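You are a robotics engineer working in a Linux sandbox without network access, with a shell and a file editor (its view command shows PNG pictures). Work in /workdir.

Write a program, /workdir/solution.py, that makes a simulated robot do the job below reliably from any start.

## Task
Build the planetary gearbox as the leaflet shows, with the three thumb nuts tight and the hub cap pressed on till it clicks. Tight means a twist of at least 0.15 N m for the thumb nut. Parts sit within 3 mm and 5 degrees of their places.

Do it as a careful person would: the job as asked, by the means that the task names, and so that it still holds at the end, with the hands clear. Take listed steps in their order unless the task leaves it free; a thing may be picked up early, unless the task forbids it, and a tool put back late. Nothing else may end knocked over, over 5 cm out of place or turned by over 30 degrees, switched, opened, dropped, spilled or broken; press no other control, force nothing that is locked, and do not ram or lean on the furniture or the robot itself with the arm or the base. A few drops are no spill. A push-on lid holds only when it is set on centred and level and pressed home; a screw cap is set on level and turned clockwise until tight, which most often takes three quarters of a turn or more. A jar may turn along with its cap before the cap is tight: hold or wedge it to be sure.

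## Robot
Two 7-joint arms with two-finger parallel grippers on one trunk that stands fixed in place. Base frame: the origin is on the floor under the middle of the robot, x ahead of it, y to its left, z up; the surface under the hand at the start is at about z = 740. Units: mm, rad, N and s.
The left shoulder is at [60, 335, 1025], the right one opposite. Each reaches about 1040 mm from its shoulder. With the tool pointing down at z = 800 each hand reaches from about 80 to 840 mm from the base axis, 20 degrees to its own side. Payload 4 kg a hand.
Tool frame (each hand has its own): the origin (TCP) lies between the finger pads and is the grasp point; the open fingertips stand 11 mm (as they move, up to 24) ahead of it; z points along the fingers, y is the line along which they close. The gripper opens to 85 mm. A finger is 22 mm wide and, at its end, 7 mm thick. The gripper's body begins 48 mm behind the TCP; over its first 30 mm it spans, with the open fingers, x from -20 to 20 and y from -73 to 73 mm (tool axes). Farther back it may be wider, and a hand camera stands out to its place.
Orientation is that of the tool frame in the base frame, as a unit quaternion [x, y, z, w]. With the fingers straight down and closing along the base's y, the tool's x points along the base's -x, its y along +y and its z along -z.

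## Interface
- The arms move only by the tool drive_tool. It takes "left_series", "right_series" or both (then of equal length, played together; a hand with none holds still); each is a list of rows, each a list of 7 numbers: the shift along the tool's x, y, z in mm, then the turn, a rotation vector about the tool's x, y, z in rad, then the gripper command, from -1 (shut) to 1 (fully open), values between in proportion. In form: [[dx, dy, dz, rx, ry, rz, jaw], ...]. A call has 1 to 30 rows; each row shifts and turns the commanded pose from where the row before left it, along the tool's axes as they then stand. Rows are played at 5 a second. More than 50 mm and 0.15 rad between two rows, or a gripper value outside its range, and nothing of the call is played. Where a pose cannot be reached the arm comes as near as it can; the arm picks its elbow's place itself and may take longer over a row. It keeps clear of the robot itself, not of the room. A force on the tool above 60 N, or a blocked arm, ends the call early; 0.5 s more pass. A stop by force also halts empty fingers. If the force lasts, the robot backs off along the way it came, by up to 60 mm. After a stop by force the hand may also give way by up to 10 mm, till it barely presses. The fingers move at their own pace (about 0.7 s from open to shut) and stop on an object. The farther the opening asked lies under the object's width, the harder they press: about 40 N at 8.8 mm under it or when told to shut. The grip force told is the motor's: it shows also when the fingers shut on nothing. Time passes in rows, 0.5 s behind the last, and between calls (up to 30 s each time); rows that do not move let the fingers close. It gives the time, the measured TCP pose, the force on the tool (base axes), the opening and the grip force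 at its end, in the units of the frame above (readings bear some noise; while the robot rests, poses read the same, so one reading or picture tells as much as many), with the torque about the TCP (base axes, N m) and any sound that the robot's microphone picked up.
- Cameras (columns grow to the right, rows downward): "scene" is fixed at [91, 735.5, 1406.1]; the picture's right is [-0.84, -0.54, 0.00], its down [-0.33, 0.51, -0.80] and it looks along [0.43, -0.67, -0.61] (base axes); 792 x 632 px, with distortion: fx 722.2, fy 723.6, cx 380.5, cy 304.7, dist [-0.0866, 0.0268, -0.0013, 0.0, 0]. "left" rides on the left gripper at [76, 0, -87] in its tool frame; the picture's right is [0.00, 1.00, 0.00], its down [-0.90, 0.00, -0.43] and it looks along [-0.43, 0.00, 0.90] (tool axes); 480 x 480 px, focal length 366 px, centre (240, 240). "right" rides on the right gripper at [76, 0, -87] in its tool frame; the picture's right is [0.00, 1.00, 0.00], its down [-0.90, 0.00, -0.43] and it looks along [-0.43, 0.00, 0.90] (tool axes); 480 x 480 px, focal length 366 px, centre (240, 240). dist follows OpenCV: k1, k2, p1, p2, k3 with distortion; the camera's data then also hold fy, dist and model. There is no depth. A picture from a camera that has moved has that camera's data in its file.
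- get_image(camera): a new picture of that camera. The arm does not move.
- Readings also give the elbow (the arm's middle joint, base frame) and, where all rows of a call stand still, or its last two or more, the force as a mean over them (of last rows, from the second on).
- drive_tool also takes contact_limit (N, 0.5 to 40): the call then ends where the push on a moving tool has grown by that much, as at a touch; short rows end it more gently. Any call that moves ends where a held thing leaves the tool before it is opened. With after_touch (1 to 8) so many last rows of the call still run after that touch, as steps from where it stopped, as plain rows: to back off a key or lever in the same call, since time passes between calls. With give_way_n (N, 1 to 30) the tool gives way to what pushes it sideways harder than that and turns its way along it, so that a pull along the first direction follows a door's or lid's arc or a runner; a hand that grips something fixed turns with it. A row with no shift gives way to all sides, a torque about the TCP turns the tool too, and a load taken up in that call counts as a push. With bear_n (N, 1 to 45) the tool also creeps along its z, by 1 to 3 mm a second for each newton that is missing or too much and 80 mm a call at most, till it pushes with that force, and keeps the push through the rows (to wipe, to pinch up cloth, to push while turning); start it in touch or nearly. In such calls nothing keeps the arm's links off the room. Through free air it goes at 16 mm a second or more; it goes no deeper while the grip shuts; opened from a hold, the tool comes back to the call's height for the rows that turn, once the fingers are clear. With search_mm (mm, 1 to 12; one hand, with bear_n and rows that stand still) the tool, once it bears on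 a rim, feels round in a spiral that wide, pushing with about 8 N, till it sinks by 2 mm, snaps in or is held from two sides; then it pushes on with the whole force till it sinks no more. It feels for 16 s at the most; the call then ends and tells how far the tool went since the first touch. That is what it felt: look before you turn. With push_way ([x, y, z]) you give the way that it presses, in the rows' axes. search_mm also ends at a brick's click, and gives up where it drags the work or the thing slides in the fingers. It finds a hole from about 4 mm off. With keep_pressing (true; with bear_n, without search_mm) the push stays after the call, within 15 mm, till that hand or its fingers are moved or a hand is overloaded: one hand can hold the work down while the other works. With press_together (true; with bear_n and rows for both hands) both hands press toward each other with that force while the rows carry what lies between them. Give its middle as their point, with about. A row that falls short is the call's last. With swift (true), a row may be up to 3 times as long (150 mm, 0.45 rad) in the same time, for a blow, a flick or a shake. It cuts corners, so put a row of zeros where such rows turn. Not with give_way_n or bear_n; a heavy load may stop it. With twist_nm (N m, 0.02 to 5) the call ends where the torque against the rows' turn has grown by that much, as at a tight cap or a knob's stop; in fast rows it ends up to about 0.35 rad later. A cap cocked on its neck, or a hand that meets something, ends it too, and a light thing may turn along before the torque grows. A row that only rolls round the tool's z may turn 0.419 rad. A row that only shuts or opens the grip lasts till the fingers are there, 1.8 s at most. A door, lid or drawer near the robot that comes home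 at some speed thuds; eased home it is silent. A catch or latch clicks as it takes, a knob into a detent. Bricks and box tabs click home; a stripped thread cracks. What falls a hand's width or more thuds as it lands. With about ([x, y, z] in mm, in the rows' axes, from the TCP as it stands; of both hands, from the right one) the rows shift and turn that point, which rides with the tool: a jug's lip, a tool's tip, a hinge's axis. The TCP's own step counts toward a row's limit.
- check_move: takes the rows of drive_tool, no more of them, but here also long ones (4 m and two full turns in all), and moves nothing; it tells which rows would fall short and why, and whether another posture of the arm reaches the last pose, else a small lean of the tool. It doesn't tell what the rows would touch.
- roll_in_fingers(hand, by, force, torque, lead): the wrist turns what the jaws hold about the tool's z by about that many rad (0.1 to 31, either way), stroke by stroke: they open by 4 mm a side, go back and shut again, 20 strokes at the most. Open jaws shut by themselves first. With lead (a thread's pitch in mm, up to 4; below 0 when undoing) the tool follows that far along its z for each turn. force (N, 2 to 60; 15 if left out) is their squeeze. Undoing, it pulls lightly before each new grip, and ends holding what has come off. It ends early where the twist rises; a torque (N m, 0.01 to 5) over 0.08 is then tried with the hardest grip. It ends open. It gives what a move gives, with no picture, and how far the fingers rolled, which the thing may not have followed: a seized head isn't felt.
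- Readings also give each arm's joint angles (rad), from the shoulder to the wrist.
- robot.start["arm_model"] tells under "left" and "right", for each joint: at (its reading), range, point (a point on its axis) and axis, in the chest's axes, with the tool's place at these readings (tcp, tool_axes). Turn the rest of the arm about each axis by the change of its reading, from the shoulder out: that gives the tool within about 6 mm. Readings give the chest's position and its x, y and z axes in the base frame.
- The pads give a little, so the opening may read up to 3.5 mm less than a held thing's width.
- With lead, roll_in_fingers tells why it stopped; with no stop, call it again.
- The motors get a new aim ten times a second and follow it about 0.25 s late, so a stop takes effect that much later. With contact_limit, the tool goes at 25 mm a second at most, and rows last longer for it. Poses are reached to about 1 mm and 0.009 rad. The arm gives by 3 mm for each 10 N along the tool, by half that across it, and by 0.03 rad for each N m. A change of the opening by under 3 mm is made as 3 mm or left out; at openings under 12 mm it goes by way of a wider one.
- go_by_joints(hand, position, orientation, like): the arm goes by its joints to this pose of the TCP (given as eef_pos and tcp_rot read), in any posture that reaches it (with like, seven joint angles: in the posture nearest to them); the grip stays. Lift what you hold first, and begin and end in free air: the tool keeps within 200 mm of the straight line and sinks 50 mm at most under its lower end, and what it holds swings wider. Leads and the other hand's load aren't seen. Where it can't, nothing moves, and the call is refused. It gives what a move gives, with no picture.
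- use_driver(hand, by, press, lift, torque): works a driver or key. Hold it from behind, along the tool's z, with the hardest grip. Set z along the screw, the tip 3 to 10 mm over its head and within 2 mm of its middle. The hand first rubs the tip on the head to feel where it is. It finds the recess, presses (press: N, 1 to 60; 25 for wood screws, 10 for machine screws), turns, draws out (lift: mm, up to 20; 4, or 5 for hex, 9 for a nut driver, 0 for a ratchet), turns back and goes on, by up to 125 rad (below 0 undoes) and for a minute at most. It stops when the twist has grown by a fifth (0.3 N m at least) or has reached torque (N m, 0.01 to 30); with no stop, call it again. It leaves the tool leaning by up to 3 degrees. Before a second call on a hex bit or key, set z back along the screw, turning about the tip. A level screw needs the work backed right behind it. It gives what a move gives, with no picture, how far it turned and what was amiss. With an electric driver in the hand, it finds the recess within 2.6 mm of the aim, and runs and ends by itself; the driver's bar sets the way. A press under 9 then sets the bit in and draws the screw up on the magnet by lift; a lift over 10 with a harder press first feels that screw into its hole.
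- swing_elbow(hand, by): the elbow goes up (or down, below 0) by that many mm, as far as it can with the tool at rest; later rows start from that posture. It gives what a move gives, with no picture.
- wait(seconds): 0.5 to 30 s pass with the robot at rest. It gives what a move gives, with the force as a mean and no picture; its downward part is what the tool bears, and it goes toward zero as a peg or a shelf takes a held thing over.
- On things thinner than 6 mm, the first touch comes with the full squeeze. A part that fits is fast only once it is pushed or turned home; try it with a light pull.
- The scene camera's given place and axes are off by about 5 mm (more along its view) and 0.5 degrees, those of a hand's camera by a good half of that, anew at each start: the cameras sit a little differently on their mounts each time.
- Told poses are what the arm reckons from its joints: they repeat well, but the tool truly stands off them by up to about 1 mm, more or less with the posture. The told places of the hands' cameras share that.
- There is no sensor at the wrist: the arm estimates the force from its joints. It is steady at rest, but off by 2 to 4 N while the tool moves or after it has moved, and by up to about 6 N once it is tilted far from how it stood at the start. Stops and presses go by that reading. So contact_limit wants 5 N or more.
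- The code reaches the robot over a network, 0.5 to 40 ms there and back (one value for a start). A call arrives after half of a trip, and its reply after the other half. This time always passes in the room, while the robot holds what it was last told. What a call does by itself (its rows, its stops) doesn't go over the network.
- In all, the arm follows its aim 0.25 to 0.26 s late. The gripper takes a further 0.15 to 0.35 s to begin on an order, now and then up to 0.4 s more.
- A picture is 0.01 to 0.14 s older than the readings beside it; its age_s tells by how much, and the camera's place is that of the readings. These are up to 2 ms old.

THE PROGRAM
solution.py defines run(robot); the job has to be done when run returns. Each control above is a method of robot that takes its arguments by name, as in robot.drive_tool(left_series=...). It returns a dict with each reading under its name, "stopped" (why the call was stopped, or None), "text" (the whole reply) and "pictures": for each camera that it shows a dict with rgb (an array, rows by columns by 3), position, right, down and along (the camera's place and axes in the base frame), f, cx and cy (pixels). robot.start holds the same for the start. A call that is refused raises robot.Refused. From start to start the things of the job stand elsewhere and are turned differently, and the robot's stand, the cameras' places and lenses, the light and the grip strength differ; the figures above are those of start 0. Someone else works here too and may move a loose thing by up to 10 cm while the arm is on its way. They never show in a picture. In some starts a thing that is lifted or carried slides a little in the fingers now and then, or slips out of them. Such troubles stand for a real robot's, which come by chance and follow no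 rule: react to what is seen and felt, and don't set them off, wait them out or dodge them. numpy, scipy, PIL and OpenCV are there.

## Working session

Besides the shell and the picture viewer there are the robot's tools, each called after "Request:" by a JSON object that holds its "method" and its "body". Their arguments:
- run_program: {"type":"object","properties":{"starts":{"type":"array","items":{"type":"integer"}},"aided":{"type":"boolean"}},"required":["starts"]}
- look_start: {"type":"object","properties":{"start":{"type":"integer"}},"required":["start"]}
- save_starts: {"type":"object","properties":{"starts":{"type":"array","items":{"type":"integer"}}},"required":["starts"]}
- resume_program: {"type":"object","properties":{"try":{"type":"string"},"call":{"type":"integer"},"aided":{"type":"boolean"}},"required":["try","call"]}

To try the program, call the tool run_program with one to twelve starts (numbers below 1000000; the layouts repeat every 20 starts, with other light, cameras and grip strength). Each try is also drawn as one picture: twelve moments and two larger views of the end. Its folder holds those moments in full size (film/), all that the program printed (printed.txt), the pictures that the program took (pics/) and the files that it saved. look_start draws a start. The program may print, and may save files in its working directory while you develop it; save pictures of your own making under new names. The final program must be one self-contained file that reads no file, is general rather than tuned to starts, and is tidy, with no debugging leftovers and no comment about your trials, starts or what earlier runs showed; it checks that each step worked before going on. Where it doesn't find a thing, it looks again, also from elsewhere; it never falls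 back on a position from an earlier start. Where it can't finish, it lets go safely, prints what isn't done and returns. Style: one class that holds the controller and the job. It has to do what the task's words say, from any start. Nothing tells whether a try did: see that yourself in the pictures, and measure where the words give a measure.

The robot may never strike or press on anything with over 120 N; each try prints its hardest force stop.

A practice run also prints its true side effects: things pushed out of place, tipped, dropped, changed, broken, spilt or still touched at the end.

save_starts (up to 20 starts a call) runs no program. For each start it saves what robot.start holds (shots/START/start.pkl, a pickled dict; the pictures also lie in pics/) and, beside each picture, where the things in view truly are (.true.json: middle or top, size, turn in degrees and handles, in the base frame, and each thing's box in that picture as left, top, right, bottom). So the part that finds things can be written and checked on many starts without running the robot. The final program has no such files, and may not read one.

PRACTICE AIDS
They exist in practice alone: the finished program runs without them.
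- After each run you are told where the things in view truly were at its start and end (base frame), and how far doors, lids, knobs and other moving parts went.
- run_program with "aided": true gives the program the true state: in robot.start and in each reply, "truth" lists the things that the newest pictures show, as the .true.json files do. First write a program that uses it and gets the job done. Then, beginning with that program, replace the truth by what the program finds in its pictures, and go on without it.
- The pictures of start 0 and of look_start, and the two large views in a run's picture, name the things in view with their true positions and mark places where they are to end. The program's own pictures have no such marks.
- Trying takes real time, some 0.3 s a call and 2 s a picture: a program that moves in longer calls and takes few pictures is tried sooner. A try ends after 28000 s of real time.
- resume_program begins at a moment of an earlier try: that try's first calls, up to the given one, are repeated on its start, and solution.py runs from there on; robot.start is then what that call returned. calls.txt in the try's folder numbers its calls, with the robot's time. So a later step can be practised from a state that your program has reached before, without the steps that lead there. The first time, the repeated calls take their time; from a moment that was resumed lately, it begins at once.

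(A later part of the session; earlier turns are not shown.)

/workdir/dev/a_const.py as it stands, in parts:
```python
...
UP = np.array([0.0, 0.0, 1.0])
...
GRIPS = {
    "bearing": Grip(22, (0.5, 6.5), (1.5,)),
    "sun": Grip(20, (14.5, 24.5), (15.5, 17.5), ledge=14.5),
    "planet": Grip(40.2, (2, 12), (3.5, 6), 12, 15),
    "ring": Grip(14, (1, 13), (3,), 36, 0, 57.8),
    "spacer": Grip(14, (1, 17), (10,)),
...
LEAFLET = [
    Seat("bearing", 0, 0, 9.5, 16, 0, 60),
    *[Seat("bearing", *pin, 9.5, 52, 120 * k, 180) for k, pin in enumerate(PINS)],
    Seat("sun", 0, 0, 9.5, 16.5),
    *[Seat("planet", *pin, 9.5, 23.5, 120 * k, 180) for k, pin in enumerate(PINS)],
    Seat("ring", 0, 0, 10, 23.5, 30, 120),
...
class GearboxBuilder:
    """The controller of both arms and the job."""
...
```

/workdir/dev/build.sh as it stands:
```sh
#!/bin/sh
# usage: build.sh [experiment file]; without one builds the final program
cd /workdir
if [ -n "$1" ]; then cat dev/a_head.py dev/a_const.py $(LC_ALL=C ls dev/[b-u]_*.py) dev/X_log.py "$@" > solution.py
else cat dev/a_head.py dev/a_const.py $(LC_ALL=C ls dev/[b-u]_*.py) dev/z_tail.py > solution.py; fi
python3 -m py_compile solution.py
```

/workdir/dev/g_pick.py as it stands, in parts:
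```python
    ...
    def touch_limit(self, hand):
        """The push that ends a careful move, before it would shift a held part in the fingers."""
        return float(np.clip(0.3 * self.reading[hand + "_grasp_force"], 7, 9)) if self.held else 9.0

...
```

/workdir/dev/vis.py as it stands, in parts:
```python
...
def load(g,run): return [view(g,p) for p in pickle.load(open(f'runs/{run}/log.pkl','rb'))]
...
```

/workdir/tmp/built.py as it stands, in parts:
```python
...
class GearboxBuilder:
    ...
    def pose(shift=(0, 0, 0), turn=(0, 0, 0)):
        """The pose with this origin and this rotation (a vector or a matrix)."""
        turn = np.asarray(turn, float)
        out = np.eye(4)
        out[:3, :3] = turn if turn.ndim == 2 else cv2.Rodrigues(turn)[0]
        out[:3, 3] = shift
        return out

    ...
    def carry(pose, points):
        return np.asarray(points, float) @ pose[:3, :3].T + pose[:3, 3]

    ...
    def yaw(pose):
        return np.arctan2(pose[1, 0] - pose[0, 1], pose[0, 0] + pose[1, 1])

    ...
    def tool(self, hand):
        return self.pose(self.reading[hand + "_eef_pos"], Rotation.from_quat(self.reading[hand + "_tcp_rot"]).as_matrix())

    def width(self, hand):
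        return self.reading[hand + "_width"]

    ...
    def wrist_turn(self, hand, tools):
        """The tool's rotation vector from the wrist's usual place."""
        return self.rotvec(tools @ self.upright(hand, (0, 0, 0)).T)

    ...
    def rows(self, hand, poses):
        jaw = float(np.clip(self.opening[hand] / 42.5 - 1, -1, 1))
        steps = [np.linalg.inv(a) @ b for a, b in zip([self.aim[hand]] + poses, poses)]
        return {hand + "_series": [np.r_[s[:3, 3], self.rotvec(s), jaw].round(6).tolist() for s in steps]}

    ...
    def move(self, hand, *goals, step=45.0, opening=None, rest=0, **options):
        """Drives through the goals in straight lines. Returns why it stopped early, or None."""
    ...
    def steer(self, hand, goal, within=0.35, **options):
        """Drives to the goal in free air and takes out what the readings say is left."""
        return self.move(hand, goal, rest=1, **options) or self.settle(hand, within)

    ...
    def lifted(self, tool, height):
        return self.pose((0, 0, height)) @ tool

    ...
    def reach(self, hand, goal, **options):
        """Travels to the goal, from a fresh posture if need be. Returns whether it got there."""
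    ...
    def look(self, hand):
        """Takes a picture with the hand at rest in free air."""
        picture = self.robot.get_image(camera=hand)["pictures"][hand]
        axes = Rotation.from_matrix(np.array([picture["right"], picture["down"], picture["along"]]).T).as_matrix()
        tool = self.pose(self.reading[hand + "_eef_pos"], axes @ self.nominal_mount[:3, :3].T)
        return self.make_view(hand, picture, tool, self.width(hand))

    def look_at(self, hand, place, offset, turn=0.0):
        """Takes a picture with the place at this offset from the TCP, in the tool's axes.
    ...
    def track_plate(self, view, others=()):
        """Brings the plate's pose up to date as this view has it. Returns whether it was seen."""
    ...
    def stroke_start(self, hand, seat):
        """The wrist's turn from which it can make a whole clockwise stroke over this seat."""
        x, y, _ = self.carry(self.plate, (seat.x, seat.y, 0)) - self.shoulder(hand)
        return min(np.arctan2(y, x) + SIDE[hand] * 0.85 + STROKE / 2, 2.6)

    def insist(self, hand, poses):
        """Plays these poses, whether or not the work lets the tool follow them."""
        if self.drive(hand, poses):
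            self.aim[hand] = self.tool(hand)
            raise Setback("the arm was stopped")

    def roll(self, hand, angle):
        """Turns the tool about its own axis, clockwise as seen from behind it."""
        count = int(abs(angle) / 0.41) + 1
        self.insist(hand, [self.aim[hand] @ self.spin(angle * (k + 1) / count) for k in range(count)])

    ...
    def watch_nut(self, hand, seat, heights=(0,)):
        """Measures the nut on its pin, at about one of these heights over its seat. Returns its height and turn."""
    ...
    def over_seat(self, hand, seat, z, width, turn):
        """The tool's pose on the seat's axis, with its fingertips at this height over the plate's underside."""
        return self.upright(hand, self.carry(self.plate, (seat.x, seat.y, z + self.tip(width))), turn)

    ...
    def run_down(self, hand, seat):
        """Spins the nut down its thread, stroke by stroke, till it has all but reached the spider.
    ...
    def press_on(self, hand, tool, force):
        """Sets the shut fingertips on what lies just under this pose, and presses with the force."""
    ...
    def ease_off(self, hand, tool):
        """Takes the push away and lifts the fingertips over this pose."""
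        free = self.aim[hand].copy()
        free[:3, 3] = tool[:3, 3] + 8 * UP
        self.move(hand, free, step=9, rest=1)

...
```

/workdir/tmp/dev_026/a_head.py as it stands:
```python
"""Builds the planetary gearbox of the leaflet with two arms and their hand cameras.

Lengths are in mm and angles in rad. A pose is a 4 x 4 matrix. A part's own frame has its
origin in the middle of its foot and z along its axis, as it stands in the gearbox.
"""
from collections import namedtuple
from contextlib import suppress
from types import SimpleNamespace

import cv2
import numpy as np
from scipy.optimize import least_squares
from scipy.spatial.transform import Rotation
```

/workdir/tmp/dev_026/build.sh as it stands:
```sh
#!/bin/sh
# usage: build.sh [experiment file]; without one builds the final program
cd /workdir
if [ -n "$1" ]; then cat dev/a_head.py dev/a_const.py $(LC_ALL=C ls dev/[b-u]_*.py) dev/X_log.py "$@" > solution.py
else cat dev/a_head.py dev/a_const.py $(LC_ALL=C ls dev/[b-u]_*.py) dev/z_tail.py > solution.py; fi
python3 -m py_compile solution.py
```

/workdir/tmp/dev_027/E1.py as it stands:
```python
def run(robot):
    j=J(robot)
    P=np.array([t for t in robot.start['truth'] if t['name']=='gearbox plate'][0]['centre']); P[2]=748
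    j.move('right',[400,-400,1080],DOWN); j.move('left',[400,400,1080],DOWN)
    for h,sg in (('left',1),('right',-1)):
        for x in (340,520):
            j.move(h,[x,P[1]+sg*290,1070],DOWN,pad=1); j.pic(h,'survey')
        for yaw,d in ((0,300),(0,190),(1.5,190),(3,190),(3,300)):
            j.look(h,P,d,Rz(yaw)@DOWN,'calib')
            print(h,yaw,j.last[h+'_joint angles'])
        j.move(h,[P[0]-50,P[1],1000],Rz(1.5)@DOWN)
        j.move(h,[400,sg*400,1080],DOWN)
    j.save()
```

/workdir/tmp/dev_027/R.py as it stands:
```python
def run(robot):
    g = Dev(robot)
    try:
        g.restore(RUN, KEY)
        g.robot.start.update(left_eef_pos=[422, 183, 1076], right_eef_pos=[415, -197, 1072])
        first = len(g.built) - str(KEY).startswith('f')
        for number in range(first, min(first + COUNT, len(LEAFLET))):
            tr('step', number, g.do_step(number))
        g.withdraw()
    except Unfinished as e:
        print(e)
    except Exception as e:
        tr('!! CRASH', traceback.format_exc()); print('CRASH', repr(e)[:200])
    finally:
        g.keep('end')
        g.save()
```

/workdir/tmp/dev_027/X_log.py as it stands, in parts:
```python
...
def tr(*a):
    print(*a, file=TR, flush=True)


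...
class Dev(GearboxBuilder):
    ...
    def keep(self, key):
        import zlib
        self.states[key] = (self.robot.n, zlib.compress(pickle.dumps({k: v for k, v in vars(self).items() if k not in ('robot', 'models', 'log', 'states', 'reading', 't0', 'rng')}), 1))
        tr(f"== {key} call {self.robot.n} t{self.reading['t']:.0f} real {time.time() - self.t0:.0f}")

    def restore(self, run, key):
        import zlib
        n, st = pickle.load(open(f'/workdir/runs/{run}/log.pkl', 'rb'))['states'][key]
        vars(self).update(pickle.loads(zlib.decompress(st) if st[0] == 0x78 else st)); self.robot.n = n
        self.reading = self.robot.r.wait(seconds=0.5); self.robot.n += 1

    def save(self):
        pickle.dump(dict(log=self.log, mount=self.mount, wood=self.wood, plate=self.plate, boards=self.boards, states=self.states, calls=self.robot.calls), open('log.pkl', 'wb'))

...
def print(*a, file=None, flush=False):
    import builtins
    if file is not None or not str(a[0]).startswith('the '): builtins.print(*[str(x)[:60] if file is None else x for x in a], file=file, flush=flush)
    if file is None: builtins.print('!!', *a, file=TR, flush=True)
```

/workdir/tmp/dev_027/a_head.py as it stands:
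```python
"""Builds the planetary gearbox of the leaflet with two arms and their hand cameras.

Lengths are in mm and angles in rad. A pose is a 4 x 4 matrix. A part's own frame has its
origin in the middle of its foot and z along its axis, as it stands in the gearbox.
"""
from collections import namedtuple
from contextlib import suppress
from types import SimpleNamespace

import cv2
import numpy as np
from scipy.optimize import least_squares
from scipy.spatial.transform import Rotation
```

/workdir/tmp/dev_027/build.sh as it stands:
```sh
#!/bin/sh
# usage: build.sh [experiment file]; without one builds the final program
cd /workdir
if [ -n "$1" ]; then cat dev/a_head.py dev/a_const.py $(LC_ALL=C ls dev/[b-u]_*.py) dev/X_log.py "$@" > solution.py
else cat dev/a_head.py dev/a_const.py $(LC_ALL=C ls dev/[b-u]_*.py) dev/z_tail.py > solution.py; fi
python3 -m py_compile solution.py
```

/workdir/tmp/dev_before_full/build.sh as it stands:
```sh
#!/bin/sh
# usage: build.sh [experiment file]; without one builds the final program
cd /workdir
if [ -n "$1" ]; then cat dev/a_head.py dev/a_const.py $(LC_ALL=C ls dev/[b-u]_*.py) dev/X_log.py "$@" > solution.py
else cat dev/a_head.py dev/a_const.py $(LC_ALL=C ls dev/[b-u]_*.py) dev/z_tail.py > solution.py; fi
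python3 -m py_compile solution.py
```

```bash
cd /workdir; cat > tmp/t40.py <<'E'
import sys,pickle,numpy as np,glob
from scipy.spatial.transform import Rotation
np.set_printoptions(suppress=True,precision=2,linewidth=220)
for run in sys.argv[1:]:
    d=pickle.load(open(f'runs/{run}/log.pkl','rb')); calls=d['calls']
    seq=[];cur=[]
    for n,name,kw,o in calls:
        if name!='drive_tool': continue
        h='left' if 'left_series' in kw else 'right'
        F=np.array(o[h+'_force']); rows=np.array(kw[h+'_series'])
        if F[2]>38 and o[h+'_width']<3 and abs(rows[:,5].sum())>.2:
            R=Rotation.from_quat(o[h+'_tcp_rot']).as_matrix()
            cur.append((h,np.array(o[h+'_eef_pos']),R,F,np.array(o[h+'_ft_torque'])))
        elif cur and F[2]<20: seq.append(cur); cur=[]
    print(run)
    for c in seq:
        last=c[-3:]; h=c[0][0]
        R=last[-1][2]; F=np.mean([x[3] for x in last],0); Q=np.mean([x[4] for x in last],0)
        tilt=np.degrees(-R[:2,2])  # where the tool's top leans, base axes
        # torque about the fingertip plane
        Qt=Q+np.cross(np.array([0,0,24e-3]),F)
        cop=np.array([-Qt[1],Qt[0]])/F[2]*1000
        walk=(c[-1][1]-c[max(len(c)-4,0)][1])[:2]/max(min(len(c)-1,3),1)
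        print(' ',h[0],len(c),'pos',c[0][1][:2].round(),'lean',tilt.round(1),'F',F.round(),'Qz %.2f'%Q[2],'cop',cop.round(),'cop tool',(R[:2,:2].T@cop).round(),'walk',walk.round(1))
E
python3 tmp/t40.py 028_start38 028_start22 028_start36 028_start39 028_start30 028_start24
```

```text
028_start38
  r 9 pos [565.  -6.] lean [-2. -0.] F [ 3. -2. 43.] Qz 0.03 cop [ -5. -12.] cop tool [-12.   5.] walk [ 1.1 -1.1]
  r 6 pos [566.  -7.] lean [-0.8  0.3] F [ -8. -13.  47.] Qz 0.12 cop [-4. -0.] cop tool [-0. -4.] walk [-0.1  0.3]
  r 2 pos [566.  -8.] lean [-0.5 -0.1] F [-5. -8. 46.] Qz 0.11 cop [-9. -3.] cop tool [ 6. -7.] walk [ 0.1 -2.2]
  r 3 pos [565.  -8.] lean [-0.3  0.2] F [ -7. -10.  45.] Qz 0.10 cop [-7. -5.] cop tool [ 1. -8.] walk [ 0.2 -1.2]
  r 3 pos [566.  -8.] lean [-0.3  0.4] F [ -7. -10.  46.] Qz 0.10 cop [-7. -0.] cop tool [ 4. -5.] walk [ 0.  -1.1]
  r 3 pos [566.  -7.] lean [-0.9 -0.4] F [-7. -9. 46.] Qz 0.12 cop [-8. -4.] cop tool [ 3. -8.] walk [ 0.1 -1.1]
  r 3 pos [566.  -7.] lean [-0.7  0.1] F [-6. -9. 46.] Qz 0.14 cop [-8. -4.] cop tool [ 3. -8.] walk [ 0.3 -1.4]
  r 3 pos [566.  -8.] lean [-0.6 -0.1] F [ -7. -10.  46.] Qz 0.07 cop [-6. -3.] cop tool [ 2. -7.] walk [ 0.2 -1. ]
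  r 3 pos [566.  -7.] lean [-0.9 -0.3] F [-7. -9. 46.] Qz 0.09 cop [-6. -4.] cop tool [ 1. -7.] walk [ 0.3 -1.1]
  r 3 pos [567.  -7.] lean [-0.8 -0.2] F [-8. -9. 46.] Qz 0.06 cop [-4. -4.] cop tool [-0. -6.] walk [ 0.2 -1.2]
  r 3 pos [567.  -7.] lean [-0.5 -0.2] F [-8. -9. 46.] Qz 0.12 cop [-4. -3.] cop tool [ 0. -5.] walk [ 0.4 -0.9]
  r 3 pos [567.  -7.] lean [-0.6  0. ] F [ -6. -10.  45.] Qz 0.10 cop [-7. -4.] cop tool [ 1. -8.] walk [ 0.  -1.2]
  r 6 pos [566.  -6.] lean [-0.8  0. ] F [ -8. -15.  45.] Qz 0.07 cop [ 1. -1.] cop tool [-1.  1.] walk [0.5 1.2]
  r 3 pos [568.  -6.] lean [-0.6 -0.1] F [-7. -9. 45.] Qz 0.16 cop [-3. -5.] cop tool [-1. -6.] walk [ 0.2 -1.5]
  r 3 pos [567.  -6.] lean [-0.9 -0.3] F [-10.  -8.  46.] Qz 0.15 cop [-1. -6.] cop tool [-3. -5.] walk [ 0.4 -1.1]
  r 8 pos [511.  26.] lean [-1.3 -0.1] F [-1. -5. 43.] Qz 0.11 cop [ 2. -8.] cop tool [-7.  6.] walk [ 1.7 -0.7]
  r 3 pos [511.  25.] lean [-0.6 -0. ] F [-2. -9. 45.] Qz 0.13 cop [-6. -3.] cop tool [ 2. -6.] walk [ 0.1 -1. ]
  r 3 pos [511.  25.] lean [-0.7  0.1] F [ -3. -10.  46.] Qz 0.12 cop [-4. -2.] cop tool [ 1. -4.] walk [ 0.1 -1.1]
  r 3 pos [512.  26.] lean [-0.7  0. ] F [-3. -9. 46.] Qz 0.15 cop [-3. -4.] cop tool [ 0. -5.] walk [ 0.1 -1.1]
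  r 3 pos [511.  25.] lean [-0.5  0.3] F [ -3. -10.  46.] Qz 0.10 cop [-6.  1.] cop tool [ 5. -3.] walk [ 0.  -1.3]
  r 3 pos [511.  24.] lean [-0.4  0.3] F [ -6. -13.  46.] Qz 0.12 cop [-5. -2.] cop tool [ 2. -4.] walk [ 0.6 -0.6]
  r 3 pos [512.  27.] lean [-0.9 -0.4] F [-5. -8. 45.] Qz 0.05 cop [-7. -2.] cop tool [ 4. -7.] walk [ 0.4 -1.1]
  r 3 pos [512.  26.] lean [-0.9 -0.2] F [-5. -9. 45.] Qz 0.12 cop [-5. -5.] cop tool [ 1. -7.] walk [ 0.2 -1.1]
  r 8 pos [510. -35.] lean [-1.2 -0. ] F [-1. -5. 44.] Qz 0.04 cop [ 0. -8.] cop tool [-7.  4.] walk [ 1.  -0.7]
  r 5 pos [511. -37.] lean [-0.6  0.2] F [ -5. -10.  45.] Qz 0.17 cop [-4. -3.] cop tool [-1. -4.] walk [-0.3 -0.1]
  r 3 pos [511. -37.] lean [-0.2  0.3] F [-4. -9. 47.] Qz 0.16 cop [-5. -4.] cop tool [ 1. -6.] walk [-0.1 -1.1]
028_start22
  r 8 pos [ 603. -106.] lean [-1.8  0.1] F [ 1. -4. 42.] Qz 0.19 cop [ -8. -12.] cop tool [-15.   1.] walk [ 1.3 -1.1]
  r 3 pos [ 604. -108.] lean [-0.3  0.2] F [ -6. -11.  45.] Qz 0.24 cop [-11.  -3.] cop tool [  4. -10.] walk [-0.3 -1.4]
  r 3 pos [ 604. -108.] lean [-0.2  0.4] F [ -6. -11.  47.] Qz 0.36 cop [-12.   1.] cop tool [ 7. -9.] walk [-0.8 -1.5]
  r 8 pos [554. -72.] lean [-1.6 -0.1] F [ 2. -7. 42.] Qz 0.47 cop [ -8. -13.] cop tool [-16.   1.] walk [ 1.7 -1. ]
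  r 3 pos [554. -73.] lean [-0.4  0.5] F [ -5. -11.  47.] Qz 0.29 cop [-11.  -6.] cop tool [  2. -12.] walk [-0.2 -1.4]
  r 8 pos [ 545. -135.] lean [-1.7  0.2] F [ 1. -5. 43.] Qz 0.34 cop [ -8. -13.] cop tool [-15.   2.] walk [ 1.4 -1.1]
  r 3 pos [ 545. -136.] lean [-0.3  0.6] F [ -5. -11.  47.] Qz 0.42 cop [-11.  -6.] cop tool [  2. -12.] walk [-1.2 -1.5]
028_start36
  r 6 pos [535. 100.] lean [-1.7 -0.5] F [-5. -5. 44.] Qz 0.24 cop [ 5. -5.] cop tool [-6.  4.] walk [ 0.7 -0. ]
  r 3 pos [535.  99.] lean [-0.9 -0.1] F [-5. -9. 46.] Qz 0.32 cop [ 1. -1.] cop tool [-1. -0.] walk [ 0.4 -1.3]
  l 9 pos [568.  52.] lean [-0.6  0.5] F [-7. -1. 44.] Qz 0.45 cop [-7.  4.] cop tool [-3.  8.] walk [-1.3 -1.2]
  l 3 pos [570.  48.] lean [-0.9  1.2] F [-2. -5. 43.] Qz 0.34 cop [-16.   0.] cop tool [-16.   3.] walk [-0.4 -2.1]
  l 9 pos [596. 108.] lean [-0.1  0.5] F [-10.  -2.  45.] Qz 0.50 cop [-6.  9.] cop tool [-9.  7.] walk [-1.1 -0.9]
  l 3 pos [596. 106.] lean [-1.2  1.6] F [-1. -5. 44.] Qz 0.44 cop [-14.   1.] cop tool [-14.  -0.] walk [-0.3 -1.8]
028_start39
  r 7 pos [611.  42.] lean [-1.9 -0.6] F [ 1. -0. 43.] Qz 0.25 cop [-3. -9.] cop tool [-9. -1.] walk [ 1.5 -0.6]
  r 3 pos [612.  39.] lean [-0.8 -0.2] F [-5. -9. 46.] Qz 0.30 cop [-9. -1.] cop tool [ 6. -7.] walk [ 0.1 -1.4]
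  r 8 pos [559.  79.] lean [-1.6 -0.5] F [ 0. -3. 43.] Qz 0.14 cop [ -1. -11.] cop tool [-11.   4.] walk [ 1.7 -0.7]
  r 3 pos [560.  77.] lean [-0.5  0.2] F [-3. -8. 44.] Qz 0.20 cop [-8. -4.] cop tool [ 4. -8.] walk [-0.2 -1.3]
  r 4 pos [552.  17.] lean [-0.6 -0.4] F [-4. -6. 46.] Qz 0.18 cop [-4. -6.] cop tool [-3. -7.] walk [ 0.2 -1. ]
  r 3 pos [551.  14.] lean [-0.8  0.2] F [ -6. -12.  46.] Qz 0.25 cop [-7.  1.] cop tool [ 6. -4.] walk [ 0.1 -1. ]
028_start30
  l 6 pos [656.  61.] lean [-1.1  1.1] F [-8. -0. 43.] Qz 0.16 cop [-4. -2.] cop tool [-1.  4.] walk [-0.8 -1.6]
  l 3 pos [656.  57.] lean [-1.3  1.2] F [-3. -3. 43.] Qz 0.08 cop [-4. -5.] cop tool [-3.  5.] walk [-0.4 -1.8]
  l 7 pos [609.  19.] lean [-0.7  0.5] F [-8.  2. 45.] Qz 0.12 cop [-6. -2.] cop tool [-0.  6.] walk [-0.8 -1.4]
  l 3 pos [609.  18.] lean [-1.   1.4] F [-5.  1. 44.] Qz 0.08 cop [ -5. -11.] cop tool [-3. 12.] walk [-0.3 -2. ]
  l 3 pos [609.  17.] lean [-1.3  1.5] F [-4. -3. 43.] Qz 0.07 cop [-4. -6.] cop tool [-3.  7.] walk [-0.7 -1.9]
  l 2 pos [610.  16.] lean [-0.8  1.2] F [-3. -0. 42.] Qz 0.04 cop [-2. -9.] cop tool [-2.  9.] walk [-0.5 -2. ]
  l 3 pos [608.  17.] lean [-0.5  1. ] F [-5. -1. 44.] Qz 0.11 cop [-5. -4.] cop tool [-5.  5.] walk [-0.4 -2.1]
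  l 6 pos [668.  -1.] lean [-1.1  1.2] F [-7. -1. 41.] Qz 0.08 cop [-5. -1.] cop tool [-2.  5.] walk [-0.7 -1.8]
  l 2 pos [668.  -3.] lean [-1.6  1.5] F [-3. -1. 41.] Qz 0.05 cop [-4. -7.] cop tool [-5.  7.] walk [-0.3 -2.3]
  l 3 pos [668.  -3.] lean [-1.6  1.3] F [-2. -3. 41.] Qz 0.03 cop [-6. -5.] cop tool [-5.  6.] walk [-0.5 -2. ]
  l 2 pos [668.  -4.] lean [-1.1  1.1] F [-4.  0. 42.] Qz 0.12 cop [-4. -8.] cop tool [-5.  8.] walk [-0.2 -2.2]
  l 3 pos [667.  -3.] lean [-1.4  1.9] F [-5.  0. 41.] Qz 0.03 cop [-5. -9.] cop tool [-3.  9.] walk [-0.6 -1.8]
  l 2 pos [668.  -3.] lean [-1.2  1.6] F [-4.  1. 41.] Qz 0.08 cop [-2. -9.] cop tool [-3.  9.] walk [-0.3 -2. ]
028_start24
  r 9 pos [482. -66.] lean [-0.9  0.1] F [-5. -6. 44.] Qz 0.31 cop [-3. -4.] cop tool [-5.  1.] walk [ 1.3 -0.8]
  r 3 pos [481. -65.] lean [-0.6  0. ] F [-3. -8. 46.] Qz 0.26 cop [-6. -3.] cop tool [ 2. -6.] walk [-0.1 -0.9]
  l 7 pos [424. -31.] lean [-0.   0.5] F [-9.  2. 43.] Qz 0.26 cop [-8.  6.] cop tool [-6.  8.] walk [-1.3 -1.1]
  l 3 pos [425. -32.] lean [0.  1.1] F [-6.  1. 43.] Qz 0.23 cop [-1.  0.] cop tool [-1.  0.] walk [-0.7 -1.3]
  r 8 pos [424. -96.] lean [-0.8  0.2] F [-2. -5. 44.] Qz 0.28 cop [-3. -8.] cop tool [-8.  1.] walk [ 1.1 -0.5]
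  r 3 pos [424. -96.] lean [-0.4  0.2] F [-4. -7. 47.] Qz 0.38 cop [-4. -4.] cop tool [-0. -5.] walk [-0.6 -0.8]
```

```bash
cd /workdir; cat dev/resume.sh dev/R.py; cat > dev/T.py <<'E'


class Lab(Dev):
    def truth(self, hand, seat):
        out = self.robot.get_image(camera=hand)
        at = self.carry(self.plate, (seat.x, seat.y, 0))
        T = out['truth']
        nuts = [t for t in T if 'nut' in t['name'] and np.hypot(*(np.array(t['centre'][:2]) - at[:2])) < 20]
        pl = [t for t in T if t['name'] == 'gearbox plate']
        if not getattr(self, 'shown', 0): self.shown = 1; tr(nuts, pl)
        return (nuts[0]['yaw'] - pl[0]['yaw'] if nuts and pl else None), pl and (*pl[0]['centre'][:2], pl[0]['yaw'])

    def note(self, hand, seat, what=''):
        r = self.reading
        tr(f'  #{self.robot.n} {what} truth', self.truth(hand, seat), 'F', r[hand + '_force'], 'Q', r[hand + '_ft_torque'], 'at', (self.tool(hand) - self.plate @ self.pose((seat.x, seat.y, seat.z + 14.1 + 24.2)))[:3, 3], 'w', self.width(hand), r[hand + '_grasp_force'])

    def side(self, hand, seat, angle, opening, n=1):
        grip, turn = GRIPS['nut'], self.stroke_start(hand, seat)
        self.track_plate(self.look(hand))
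        self.steer(hand, self.over_seat(hand, seat, seat.z + grip.levels[0], grip.width, turn), 0.6, step=5)
        self.move(hand, opening=opening, rest=2)
        for _ in range(n):
            self.roll(hand, angle); self.note(hand, seat, f'side {opening}')
        self.move(hand, opening=33, rest=1); self.roll(hand, -angle * n); self.note(hand, seat, 'open')


def run(robot):
    g = Lab(robot)
    try:
        experiment(g)
    except Exception as e:
        tr('!! CRASH', traceback.format_exc()); print('CRASH', repr(e)[:200])
    finally:
        g.keep('end')
        g.save()
E
cat > dev/E10.py <<'E'


def experiment(g):
    g.restore('028_start38', 'f13')
    seat, hand = LEAFLET[13], 'right'
    g.run_down(hand, seat); g.note(hand, seat, 'run down'); g.keep('down')
    g.side(hand, seat, np.radians(20), 22.5, 9); g.keep('light')
    g.side(hand, seat, np.radians(20), 22.5, 2); g.keep('light2')
    g.side(hand, seat, np.radians(15), 0, 5); g.keep('hard')
    g.side(hand, seat, np.radians(15), 0, 3); g.keep('hard2')
E
sh dev/build.sh dev/T.py dev/E10.py; python3 -c "import solution"
```

```text
#!/bin/sh
# resume.sh RUN KEY COUNT : builds the resume program, prints the call number
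cd /workdir; printf "\nRUN, KEY, COUNT = '%s', %s, %s\n" "$1" "$2" "$3" > tmp/rp.py; sh dev/build.sh tmp/rp.py dev/R.py; grep "^== $(echo $2 | tr -d "'") call" runs/$1/trace.txt


def run(robot):
    g = Dev(robot)
    try:
        g.restore(RUN, KEY)
        g.robot.start.update(left_eef_pos=[422, 183, 1076], right_eef_pos=[415, -197, 1072])
        first = len(g.built) - str(KEY).startswith('f')
        for number in range(first, min(first + COUNT, len(LEAFLET))):
            tr('step', number, g.do_step(number))
        g.withdraw()
    except Unfinished as e:
        print(e)
    except Exception as e:
        tr('!! CRASH', traceback.format_exc()); print('CRASH', repr(e)[:200])
    finally:
        g.keep('end')
        g.save()
```

Request:
{"method": "resume_program", "body": {"try": "028_start38", "call": 448, "aided": true}}

```text
start 38: the program ran to its end; ended at 740 s after 129 calls; force stops 0; side effects: none; picture: runs/029_start38/film.png
truly, at the start (base frame, mm): gearbox plate middle [532.0, -5.0, 766.0], turned -90.0 degrees; ball bearing middle [355.0, 340.0, 758.0], turned -90.0 degrees; ball bearing middle [355.0, 280.0, 758.0], turned -90.0 degrees; ball bearing middle [355.0, 220.0, 758.0], turned -90.0 degrees; ball bearing middle [355.0, 160.0, 758.0], turned -90.0 degrees; planet gear middle [575.0, 366.0, 756.0], turned -159.0 degrees; gear spacer middle [476.0, 299.0, 758.0], turned 19.0 degrees; planet gear middle [433.0, 239.0, 756.0], turned -35.0 degrees; gear spacer middle [492.0, 216.0, 758.0], turned 16.0 degrees; planet gear middle [465.0, 116.0, 756.0], turned 86.0 degrees; gear spacer middle [306.0, 163.0, 749.0], turned -46.0 degrees; sun gear middle [381.0, 408.0, 752.0], turned 160.0 degrees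; ring gear middle [485.0, -182.0, 756.0], turned 12.0 degrees; spider plate middle [549.0, -357.0, 758.0], turned -70.0 degrees; hand wheel middle [288.0, -446.0, 763.0], turned 55.0 degrees; thumb nut middle [308.0, -242.0, 751.0], turned 138.0 degrees
truly, at the end (base frame, mm): gearbox plate middle [527.0, -6.0, 766.0], turned -94.0 degrees; planet gear middle [563.0, -9.0, 757.0], turned -78.0 degrees; gear spacer middle [507.0, -36.0, 766.0], turned -10.0 degrees; planet gear middle [512.0, 26.0, 757.0], turned -18.0 degrees; gear spacer middle [563.0, -9.0, 766.0], turned 98.0 degrees; planet gear middle [507.0, -36.0, 757.0], turned 40.0 degrees; sun gear middle [527.0, -6.0, 762.0], turned 146.0 degrees; ring gear middle [527.0, -6.0, 757.0], turned -54.0 degrees; spider plate middle [536.0, -7.0, 779.0], turned -94.0 degrees; thumb nut middle [308.0, -242.0, 751.0], turned 138.0 degrees; thumb nut middle [466.0, -291.0, 756.0], turned -24.0 degrees; thumb nut middle [563.0, -9.0, 790.0], turned -74.0 degrees; leaflet middle [750.0, -110.0, 873.0], turned -90.0 degrees; parts board middle [459.0, 250.0, 750.0], turned -90.0 degrees; parts board middle [460.0, -280.0, 756.0], turned -90.0 degrees
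```

```bash
cd /workdir; grep -v "^    nut" runs/029_start38/trace.txt | cut -c1-260; head -3 runs/029_start38/calls.txt | cut -c1-200;  tail -2 runs/029_start38/calls.txt | cut -c1-200
```

```text
  run_down right idle -0.02 n 10 plate moved [-0.4  -0.31] 0.1
[] [{'name': 'gearbox plate', 'centre': [531.0, -6.0, 766.0], 'size': [156.0, 156.0, 52.0], 'yaw': -90.0, 'tilt': 0, 'foot_top_z': [740.0, 792.0]}]
  #794 run down truth (None, (531.0, -6.0, -90.0)) F [0.1, 1.2, 0.0] Q [-0.18, 0.09, -0.05] at [ 1.28 -0.72 -8.13] w 32.6 0.0
== down call 795 t702 real 130
  #800 side 22.5 truth (None, (531.0, -5.0, -90.0)) F [1.2, 0.1, 0.3] Q [-0.1, 0.03, 0.0] at [-0.3  -0.09 -9.22] w 24.8 18.4
  #802 side 22.5 truth (None, (531.0, -5.0, -90.0)) F [0.7, 0.5, 0.1] Q [0.01, -0.01, 0.02] at [-0.3   0.01 -9.42] w 24.8 18.6
  #804 side 22.5 truth (None, (531.0, -5.0, -90.0)) F [0.1, 1.6, 0.0] Q [-0.1, -0.05, -0.14] at [-0.1   0.21 -9.52] w 24.8 18.4
  #806 side 22.5 truth (None, (531.0, -6.0, -90.0)) F [0.7, 0.6, -0.6] Q [-0.03, -0.03, 0.04] at [-0.2   0.21 -9.92] w 24.8 17.9
  #808 side 22.5 truth (None, (530.0, -7.0, -92.0)) F [0.1, -0.8, 0.0] Q [-0.11, 0.18, 0.0] at [-0.7  -1.39 -9.82] w 24.8 19.0
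  #810 side 22.5 truth (None, (529.0, -8.0, -92.0)) F [-0.6, 0.2, -0.4] Q [-0.1, -0.08, 0.05] at [-0.1  -0.69 -8.52] w 24.8 17.3
  #812 side 22.5 truth (None, (529.0, -7.0, -93.0)) F [0.8, -1.5, -1.0] Q [-0.11, 0.04, 0.02] at [ 0.6  -1.19 -7.92] w 24.8 18.2
  #814 side 22.5 truth (None, (528.0, -7.0, -93.0)) F [2.5, -1.2, -0.6] Q [-0.22, -0.03, 0.03] at [ 0.9  -1.69 -7.62] w 24.8 19.3
  #816 side 22.5 truth (None, (527.0, -5.0, -93.0)) F [-0.7, -2.2, -0.1] Q [-0.14, -0.15, 0.11] at [ 0.2  -0.99 -7.52] w 24.8 18.0
  #819 open truth (None, (527.0, -5.0, -93.0)) F [-0.1, 1.2, -0.1] Q [-0.12, 0.06, -0.04] at [ 0.1  -0.09 -9.92] w 32.6 0.1
== light call 820 t718 real 160
  plate v11 [-3.59  0.73 -0.25] [-0.01 -0.   -2.82] True
  #824 side 22.5 truth (None, (527.0, -5.0, -93.0)) F [1.4, 1.4, 0.4] Q [-0.1, 0.17, 0.0] at [-0.56 -0.28 -9.77] w 24.8 18.5
  #826 side 22.5 truth (None, (527.0, -5.0, -93.0)) F [0.7, 2.9, -0.1] Q [-0.11, -0.01, 0.13] at [ -0.56  -0.08 -10.17] w 24.8 17.8
  #829 open truth (None, (527.0, -5.0, -93.0)) F [-0.5, 0.9, 0.3] Q [-0.1, -0.18, -0.01] at [ 0.14 -0.68 -9.47] w 32.6 0.0
== light2 call 830 t725 real 170
  #834 side 0 truth (None, (527.0, -5.0, -93.0)) F [0.3, 0.3, 2.5] Q [-0.12, -0.07, 0.15] at [-0.29  0.1  -8.73] w 24.8 32.6
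  #836 side 0 truth (None, (527.0, -5.0, -93.0)) F [0.2, 2.3, 0.4] Q [-0.02, -0.13, 0.05] at [-0.59  0.5  -9.03] w 24.8 32.6
  #838 side 0 truth (None, (527.0, -6.0, -94.0)) F [0.5, 3.0, 1.8] Q [-0.17, 0.04, 0.08] at [-0.09  0.   -9.63] w 24.8 32.6
  #840 side 0 truth (None, (527.0, -6.0, -94.0)) F [1.5, 2.0, -0.1] Q [0.0, 0.22, 0.07] at [-0.39  0.2  -9.73] w 24.8 32.5
  #842 side 0 truth (None, (527.0, -6.0, -94.0)) F [0.3, 2.6, 0.2] Q [-0.31, -0.02, 0.06] at [ 0.11 -0.5  -9.83] w 24.8 33.0
  #845 open truth (None, (527.0, -6.0, -94.0)) F [0.2, 0.6, 0.8] Q [-0.1, 0.06, 0.0] at [ 0.21 -0.5  -9.33] w 32.6 0.1
== hard call 846 t734 real 185
  #850 side 0 truth (None, (527.0, -6.0, -94.0)) F [1.5, 0.5, 0.5] Q [-0.14, 0.17, 0.28] at [-0.43 -0.41 -9.58] w 24.8 32.3
  #852 side 0 truth (None, (527.0, -6.0, -94.0)) F [0.8, 1.0, -0.5] Q [-0.03, 0.03, 0.11] at [-0.63 -0.21 -9.78] w 24.8 32.1
  #854 side 0 truth (None, (527.0, -6.0, -94.0)) F [0.9, 2.7, 0.4] Q [-0.06, 0.07, 0.14] at [-0.53  0.09 -9.88] w 24.8 32.6
  #857 open truth (None, (527.0, -6.0, -94.0)) F [-0.8, 1.2, 0.3] Q [-0.09, -0.06, 0.06] at [-0.33 -0.41 -9.38] w 33.7 0.0
== hard2 call 858 t740 real 197
== end call 858 t740 real 197
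1 1.3 s drive_tool
2 4.8 s go_by_joints
3 5.6 s drive_tool
576 740.4 s drive_tool
577 740.4 s get_image
```

```bash
cd /workdir; cat >> dev/T.py <<'E'


def true_yaw(g, hand, seat, what=''):
    back = g.aim[hand]
    if 5 < g.width(hand) < 28: g.move(hand, opening=33, rest=1)
    g.move(hand, g.lifted(back, 25), step=10)
    place = g.carry(g.plate, (seat.x, seat.y, seat.z))
    g.track_plate(g.look_at(hand, place, (10, 0, 95), g.wrist_turn(hand, back)[2].clip(-1.2, 1.2)))
    tr('  TRUE', what, g.truth(hand, seat))


def drag(g, hand, seat, most, steps=16, lever=9.0, force=45, along='y', step=5):
    turn = g.stroke_start(hand, seat) - 0.8
    mid = g.over_seat(hand, seat, seat.z + 14.1, 0, turn)
    tool = mid @ g.pose((0, lever + 7, 0) if along == 'y' else (lever + 11, 0, 0))
    g.reach(hand, g.lifted(tool, 15), opening=0)
    g.watch_nut(hand, seat)
    mid = g.over_seat(hand, seat, seat.z + 14.1, 0, turn)
    tool = mid @ g.pose((0, lever + 7, 0) if along == 'y' else (lever + 11, 0, 0))
    g.steer(hand, g.lifted(tool, 3)); F0 = np.array(g.reading[hand + '_force'])
    g.press_on(hand, tool, force)
    axis = mid[:3, 3]
    for k in range(steps):
        r = (g.tool(hand)[:3, 3] - axis) * (1, 1, 0); F = np.array(g.reading[hand + '_force']) - F0; Q = g.reading[hand + '_ft_torque'][2]
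        u = r / np.linalg.norm(r); t = np.cross(UP, u)
        try: z, a = GearboxBuilder.watch_nut(g, hand, seat)
        except Setback: a = np.nan
        tr(f'   {k} r {np.linalg.norm(r):.1f} ang {np.degrees(np.arctan2(r[1], r[0])):.1f} Ft {F @ t:.1f} Fr {F @ u:.1f} Fz {F[2]:.1f} Q {Q} T {Q + np.cross(r, F)[2] / 1000:.2f} yaw {np.degrees(a) % 30:.1f} dz {g.tool(hand)[2, 3] - tool[2, 3]:.1f} plate', g.plate[:2, 3], f'{np.degrees(g.yaw(g.plate)):.1f}')
        if F @ t > most: break
        g.insist(hand, [g.pose(-t * np.radians(step) * 16 * s) @ g.aim[hand] for s in (0.5, 1, 1, 1)])
    here = g.tool(hand); tool[:2, 3] = here[:2, 3]
    g.ease_off(hand, tool)
E
python3 - <<'E'
s=open('/workdir/dev/T.py').read()
i=s.index('def run(robot)'); j=s.index('def true_yaw')
open('/workdir/dev/T.py','w').write(s[:i]+s[j:]+'\n\n'+s[i:j])
E
cat > dev/E10.py <<'E'


def experiment(g):
    g.restore('029_start38', 'light2'); g.robot.n = 550
    seat, hand = LEAFLET[13], 'right'
    true_yaw(g, hand, seat, 'light'); g.keep('a')
    for most in (8, 13, 18, 30):
        drag(g, hand, seat, most)
        true_yaw(g, hand, seat, most)
E
sh dev/build.sh dev/T.py dev/E10.py; python3 -c "import solution"; sed -n 547,551p runs/029_start38/calls.txt
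```

```text
547 723.6 s drive_tool
548 724.6 s drive_tool
549 724.6 s get_image
550 724.7 s get_image
551 725.7 s drive_tool
```

Request:
{"method": "resume_program", "body": {"try": "029_start38", "call": 549, "aided": true}}

```text
start 38: the program ran to its end; ended at 869 s after 176 calls; force stops 0; side effects: none; picture: runs/030_start38/film.png
truly, at the start (base frame, mm): gearbox plate middle [532.0, -5.0, 766.0], turned -90.0 degrees; ball bearing middle [355.0, 340.0, 758.0], turned -90.0 degrees; ball bearing middle [355.0, 280.0, 758.0], turned -90.0 degrees; ball bearing middle [355.0, 220.0, 758.0], turned -90.0 degrees; ball bearing middle [355.0, 160.0, 758.0], turned -90.0 degrees; planet gear middle [575.0, 366.0, 756.0], turned -159.0 degrees; gear spacer middle [476.0, 299.0, 758.0], turned 19.0 degrees; planet gear middle [433.0, 239.0, 756.0], turned -35.0 degrees; gear spacer middle [492.0, 216.0, 758.0], turned 16.0 degrees; planet gear middle [465.0, 116.0, 756.0], turned 86.0 degrees; gear spacer middle [306.0, 163.0, 749.0], turned -46.0 degrees; sun gear middle [381.0, 408.0, 752.0], turned 160.0 degrees; ring gear middle [485.0, -182.0, 756.0], turned 12.0 degrees; spider plate middle [549.0, -357.0, 758.0], turned -70.0 degrees; hand wheel middle [288.0, -446.0, 763.0], turned 55.0 degrees; thumb nut middle [308.0, -242.0, 751.0], turned 138.0 degrees
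truly, at the end (base frame, mm): gearbox plate middle [530.0, -5.0, 766.0], turned -93.0 degrees; planet gear middle [566.0, -7.0, 757.0], turned -77.0 degrees; planet gear middle [514.0, 26.0, 757.0], turned -18.0 degrees; planet gear middle [511.0, -36.0, 757.0], turned 41.0 degrees; sun gear middle [530.0, -6.0, 762.0], turned 147.0 degrees; ring gear middle [530.0, -5.0, 757.0], turned -53.0 degrees; spider plate middle [539.0, -6.0, 779.0], turned -93.0 degrees; hand wheel middle [288.0, -446.0, 763.0], turned 55.0 degrees; thumb nut middle [308.0, -242.0, 751.0], turned 138.0 degrees; thumb nut middle [566.0, -7.0, 790.0], turned -64.0 degrees; hub cap middle [400.0, -437.0, 748.0], turned -49.0 degrees; leaflet middle [750.0, -110.0, 873.0], turned -90.0 degrees; parts board middle [459.0, 250.0, 750.0], turned -90.0 degrees; parts board middle [460.0, -280.0, 756.0], turned -90.0 degrees
```

```bash
cd /workdir; grep -v "^    nut" runs/030_start38/trace.txt | cut -c1-200
```

```text
  TRUE light (29.0, (527.0, -5.0, -93.0))
== a call 555 t731 real 4
  pressed [-7.2, -4.1, 44.7] Q 0.09 [-0.46 -0.04 -1.11] [ -5.4   -3.56 -32.01]
   0 r 15.6 ang 44.6 Ft 2.1 Fr -8.7 Fz 43.1 Q 0.09 T 0.12 yaw 14.9 dz -1.1 plate [526.8   -5.16] -93.3
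   1 r 15.6 ang 44.6 Ft 2.9 Fr -8.2 Fz 42.9 Q 0.04 T 0.09 yaw 14.8 dz -1.0 plate [526.79  -5.12] -93.2
   2 r 15.7 ang 44.4 Ft 4.2 Fr -8.7 Fz 43.1 Q 0.03 T 0.10 yaw 15.1 dz -1.0 plate [526.81  -5.13] -93.2
   3 r 15.8 ang 44.1 Ft 6.6 Fr -8.8 Fz 43.1 Q -0.01 T 0.09 yaw 14.8 dz -1.0 plate [526.89  -5.09] -93.2
   4 r 15.7 ang 43.9 Ft 7.1 Fr -8.4 Fz 43.1 Q -0.02 T 0.09 yaw 14.8 dz -1.0 plate [526.87  -5.14] -93.2
   5 r 15.9 ang 43.3 Ft 8.7 Fr -9.0 Fz 43.2 Q -0.06 T 0.08 yaw 15.4 dz -1.0 plate [526.99  -5.11] -93.2
  TRUE 8 (29.0, (527.0, -5.0, -93.0))
  pressed [-7.3, -5.2, 44.5] Q 0.04 [-0.28 -0.03 -1.2 ] [ -5.45  -3.59 -32.37]
   0 r 15.8 ang 44.2 Ft 0.9 Fr -9.6 Fz 42.7 Q 0.04 T 0.05 yaw 14.6 dz -1.2 plate [526.93  -5.15] -93.2
   1 r 15.8 ang 44.2 Ft 1.7 Fr -9.6 Fz 44.0 Q 0.01 T 0.04 yaw 14.9 dz -1.2 plate [526.94  -5.13] -93.2
   2 r 15.8 ang 43.7 Ft 4.0 Fr -9.7 Fz 44.4 Q -0.05 T 0.01 yaw 14.6 dz -1.2 plate [526.97  -5.18] -93.2
   3 r 15.9 ang 43.7 Ft 5.4 Fr -10.3 Fz 44.1 Q -0.07 T 0.02 yaw 15.0 dz -1.3 plate [527.   -5.1] -93.2
   4 r 15.9 ang 43.2 Ft 6.3 Fr -9.9 Fz 44.3 Q -0.09 T 0.01 yaw 14.9 dz -1.3 plate [527.08  -5.18] -93.2
   5 r 16.0 ang 42.9 Ft 7.6 Fr -10.5 Fz 44.3 Q -0.13 T -0.01 yaw 15.4 dz -1.2 plate [527.12  -5.13] -93.2
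   6 r 16.0 ang 42.9 Ft 8.5 Fr -10.0 Fz 44.3 Q -0.14 T -0.00 yaw 14.8 dz -1.2 plate [527.12  -5.11] -93.2
   7 r 16.1 ang 42.2 Ft 10.8 Fr -10.2 Fz 44.7 Q -0.18 T -0.01 yaw 14.9 dz -1.2 plate [527.25  -5.13] -93.2
   8 r 16.1 ang 42.2 Ft 11.8 Fr -9.6 Fz 44.4 Q -0.19 T -0.00 yaw 14.4 dz -1.2 plate [527.24  -5.09] -93.2
   9 r 16.4 ang 42.2 Ft 13.1 Fr -10.4 Fz 44.8 Q -0.16 T 0.05 yaw 14.9 dz -1.2 plate [527.33  -4.91] -93.2
  TRUE 13 (29.0, (528.0, -5.0, -93.0))
  pressed [-8.9, -4.4, 45.1] Q 0.03 [-0.94 -0.19 -0.95] [ -5.57  -3.67 -33.08]
   0 r 15.2 ang 45.5 Ft 2.8 Fr -10.1 Fz 44.9 Q 0.03 T 0.07 yaw 14.1 dz -0.9 plate [527.43  -4.95] -93.2
   1 r 15.2 ang 45.5 Ft 3.5 Fr -9.6 Fz 45.0 Q 0.0 T 0.05 yaw 15.0 dz -0.9 plate [527.41  -4.9 ] -93.2
   2 r 15.3 ang 45.2 Ft 4.9 Fr -10.2 Fz 45.3 Q -0.05 T 0.03 yaw 14.9 dz -0.9 plate [527.47  -4.89] -93.2
   3 r 15.3 ang 44.9 Ft 7.3 Fr -10.3 Fz 45.3 Q -0.06 T 0.05 yaw 14.6 dz -0.9 plate [527.54  -4.85] -93.2
   4 r 15.3 ang 44.4 Ft 8.0 Fr -9.7 Fz 45.3 Q -0.08 T 0.04 yaw 14.2 dz -0.9 plate [527.63  -4.92] -93.2
   5 r 15.4 ang 44.2 Ft 9.4 Fr -10.4 Fz 45.4 Q -0.12 T 0.02 yaw 14.2 dz -0.9 plate [527.68  -4.93] -93.1
   6 r 15.3 ang 43.9 Ft 10.3 Fr -9.8 Fz 45.6 Q -0.12 T 0.04 yaw 15.1 dz -0.9 plate [527.7   -4.93] -93.1
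   7 r 15.3 ang 43.4 Ft 11.6 Fr -10.9 Fz 46.0 Q -0.13 T 0.05 yaw 14.9 dz -0.9 plate [527.76  -4.93] -93.1
   8 r 15.4 ang 43.6 Ft 13.1 Fr -11.8 Fz 46.1 Q -0.03 T 0.17 yaw 14.8 dz -0.9 plate [527.76  -4.88] -93.2
   9 r 15.5 ang 43.4 Ft 14.7 Fr -10.6 Fz 45.9 Q 0.0 T 0.23 yaw 14.7 dz -0.9 plate [527.93  -4.91] -93.1
   10 r 15.6 ang 43.1 Ft 16.0 Fr -11.2 Fz 45.8 Q -0.07 T 0.18 yaw 14.6 dz -0.9 plate [527.94  -4.92] -93.1
   11 r 15.5 ang 42.9 Ft 17.0 Fr -11.0 Fz 46.0 Q -0.1 T 0.16 yaw 14.6 dz -0.9 plate [527.96  -4.99] -93.1
   12 r 15.5 ang 41.8 Ft 17.9 Fr -12.3 Fz 46.1 Q -0.11 T 0.17 yaw 14.8 dz -1.1 plate [528.1   -5.11] -93.1
   13 r 15.6 ang 41.0 Ft 19.3 Fr -13.5 Fz 46.6 Q -0.17 T 0.13 yaw 14.5 dz -1.1 plate [528.23  -5.11] -93.2
  TRUE 18 (29.0, (529.0, -5.0, -93.0))
  pressed [-8.1, -4.5, 45.1] Q 0.09 [-1.15 -0.21 -0.9 ] [ -5.6   -3.68 -33.25]
   0 r 15.0 ang 45.9 Ft 2.5 Fr -9.2 Fz 44.7 Q 0.09 T 0.13 yaw 14.0 dz -0.9 plate [528.36  -5.07] -93.1
   1 r 15.0 ang 45.7 Ft 3.4 Fr -8.6 Fz 44.6 Q 0.05 T 0.10 yaw 14.0 dz -0.9 plate [528.36  -5.13] -93.1
   2 r 15.0 ang 45.4 Ft 5.4 Fr -8.7 Fz 44.8 Q 0.0 T 0.08 yaw 14.7 dz -0.9 plate [528.41  -5.11] -93.1
   3 r 15.1 ang 45.1 Ft 6.9 Fr -9.5 Fz 45.0 Q -0.03 T 0.07 yaw 14.1 dz -0.9 plate [528.46  -5.09] -93.1
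   4 r 15.2 ang 44.9 Ft 7.6 Fr -8.8 Fz 44.8 Q -0.04 T 0.08 yaw 14.2 dz -0.9 plate [528.57  -5.06] -93.1
   5 r 15.2 ang 44.9 Ft 9.2 Fr -9.8 Fz 45.2 Q -0.07 T 0.07 yaw 14.5 dz -0.9 plate [528.52  -5.03] -93.1
   6 r 15.1 ang 44.6 Ft 10.0 Fr -9.1 Fz 45.2 Q -0.06 T 0.09 yaw 14.3 dz -0.9 plate [528.54  -5.04] -93.1
   7 r 15.2 ang 44.3 Ft 12.3 Fr -9.4 Fz 45.2 Q -0.04 T 0.15 yaw 14.4 dz -0.9 plate [528.62  -5.04] -93.1
   8 r 15.2 ang 44.1 Ft 13.8 Fr -10.5 Fz 45.7 Q -0.02 T 0.19 yaw 14.2 dz -0.9 plate [528.69  -5.05] -93.1
   9 r 15.2 ang 44.1 Ft 14.5 Fr -9.7 Fz 45.4 Q 0.01 T 0.23 yaw 14.4 dz -0.9 plate [528.79  -5.03] -93.1
   10 r 15.3 ang 43.8 Ft 16.1 Fr -10.9 Fz 45.8 Q 0.03 T 0.28 yaw 14.5 dz -0.9 plate [528.87  -5.08] -93.1
   11 r 15.3 ang 43.3 Ft 18.3 Fr -11.4 Fz 46.1 Q -0.02 T 0.26 yaw 15.2 dz -0.7 plate [528.86  -5.07] -93.1
   12 r 15.3 ang 42.5 Ft 19.2 Fr -10.9 Fz 45.8 Q -0.15 T 0.14 yaw 14.6 dz -0.7 plate [528.96  -5.14] -93.1
   13 r 15.3 ang 41.7 Ft 20.4 Fr -12.2 Fz 46.1 Q -0.14 T 0.17 yaw 15.0 dz -0.7 plate [529.1   -5.15] -93.1
   14 r 15.3 ang 41.4 Ft 21.2 Fr -11.8 Fz 45.9 Q -0.13 T 0.19 yaw 14.7 dz -0.7 plate [529.13  -5.19] -93.1
   15 r 15.4 ang 40.1 Ft 22.3 Fr -13.1 Fz 46.3 Q -0.13 T 0.21 yaw 14.8 dz -0.9 plate [529.29  -5.35] -93.1
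  TRUE 30 (29.0, (530.0, -5.0, -93.0))
== end call 725 t869 real 214
```

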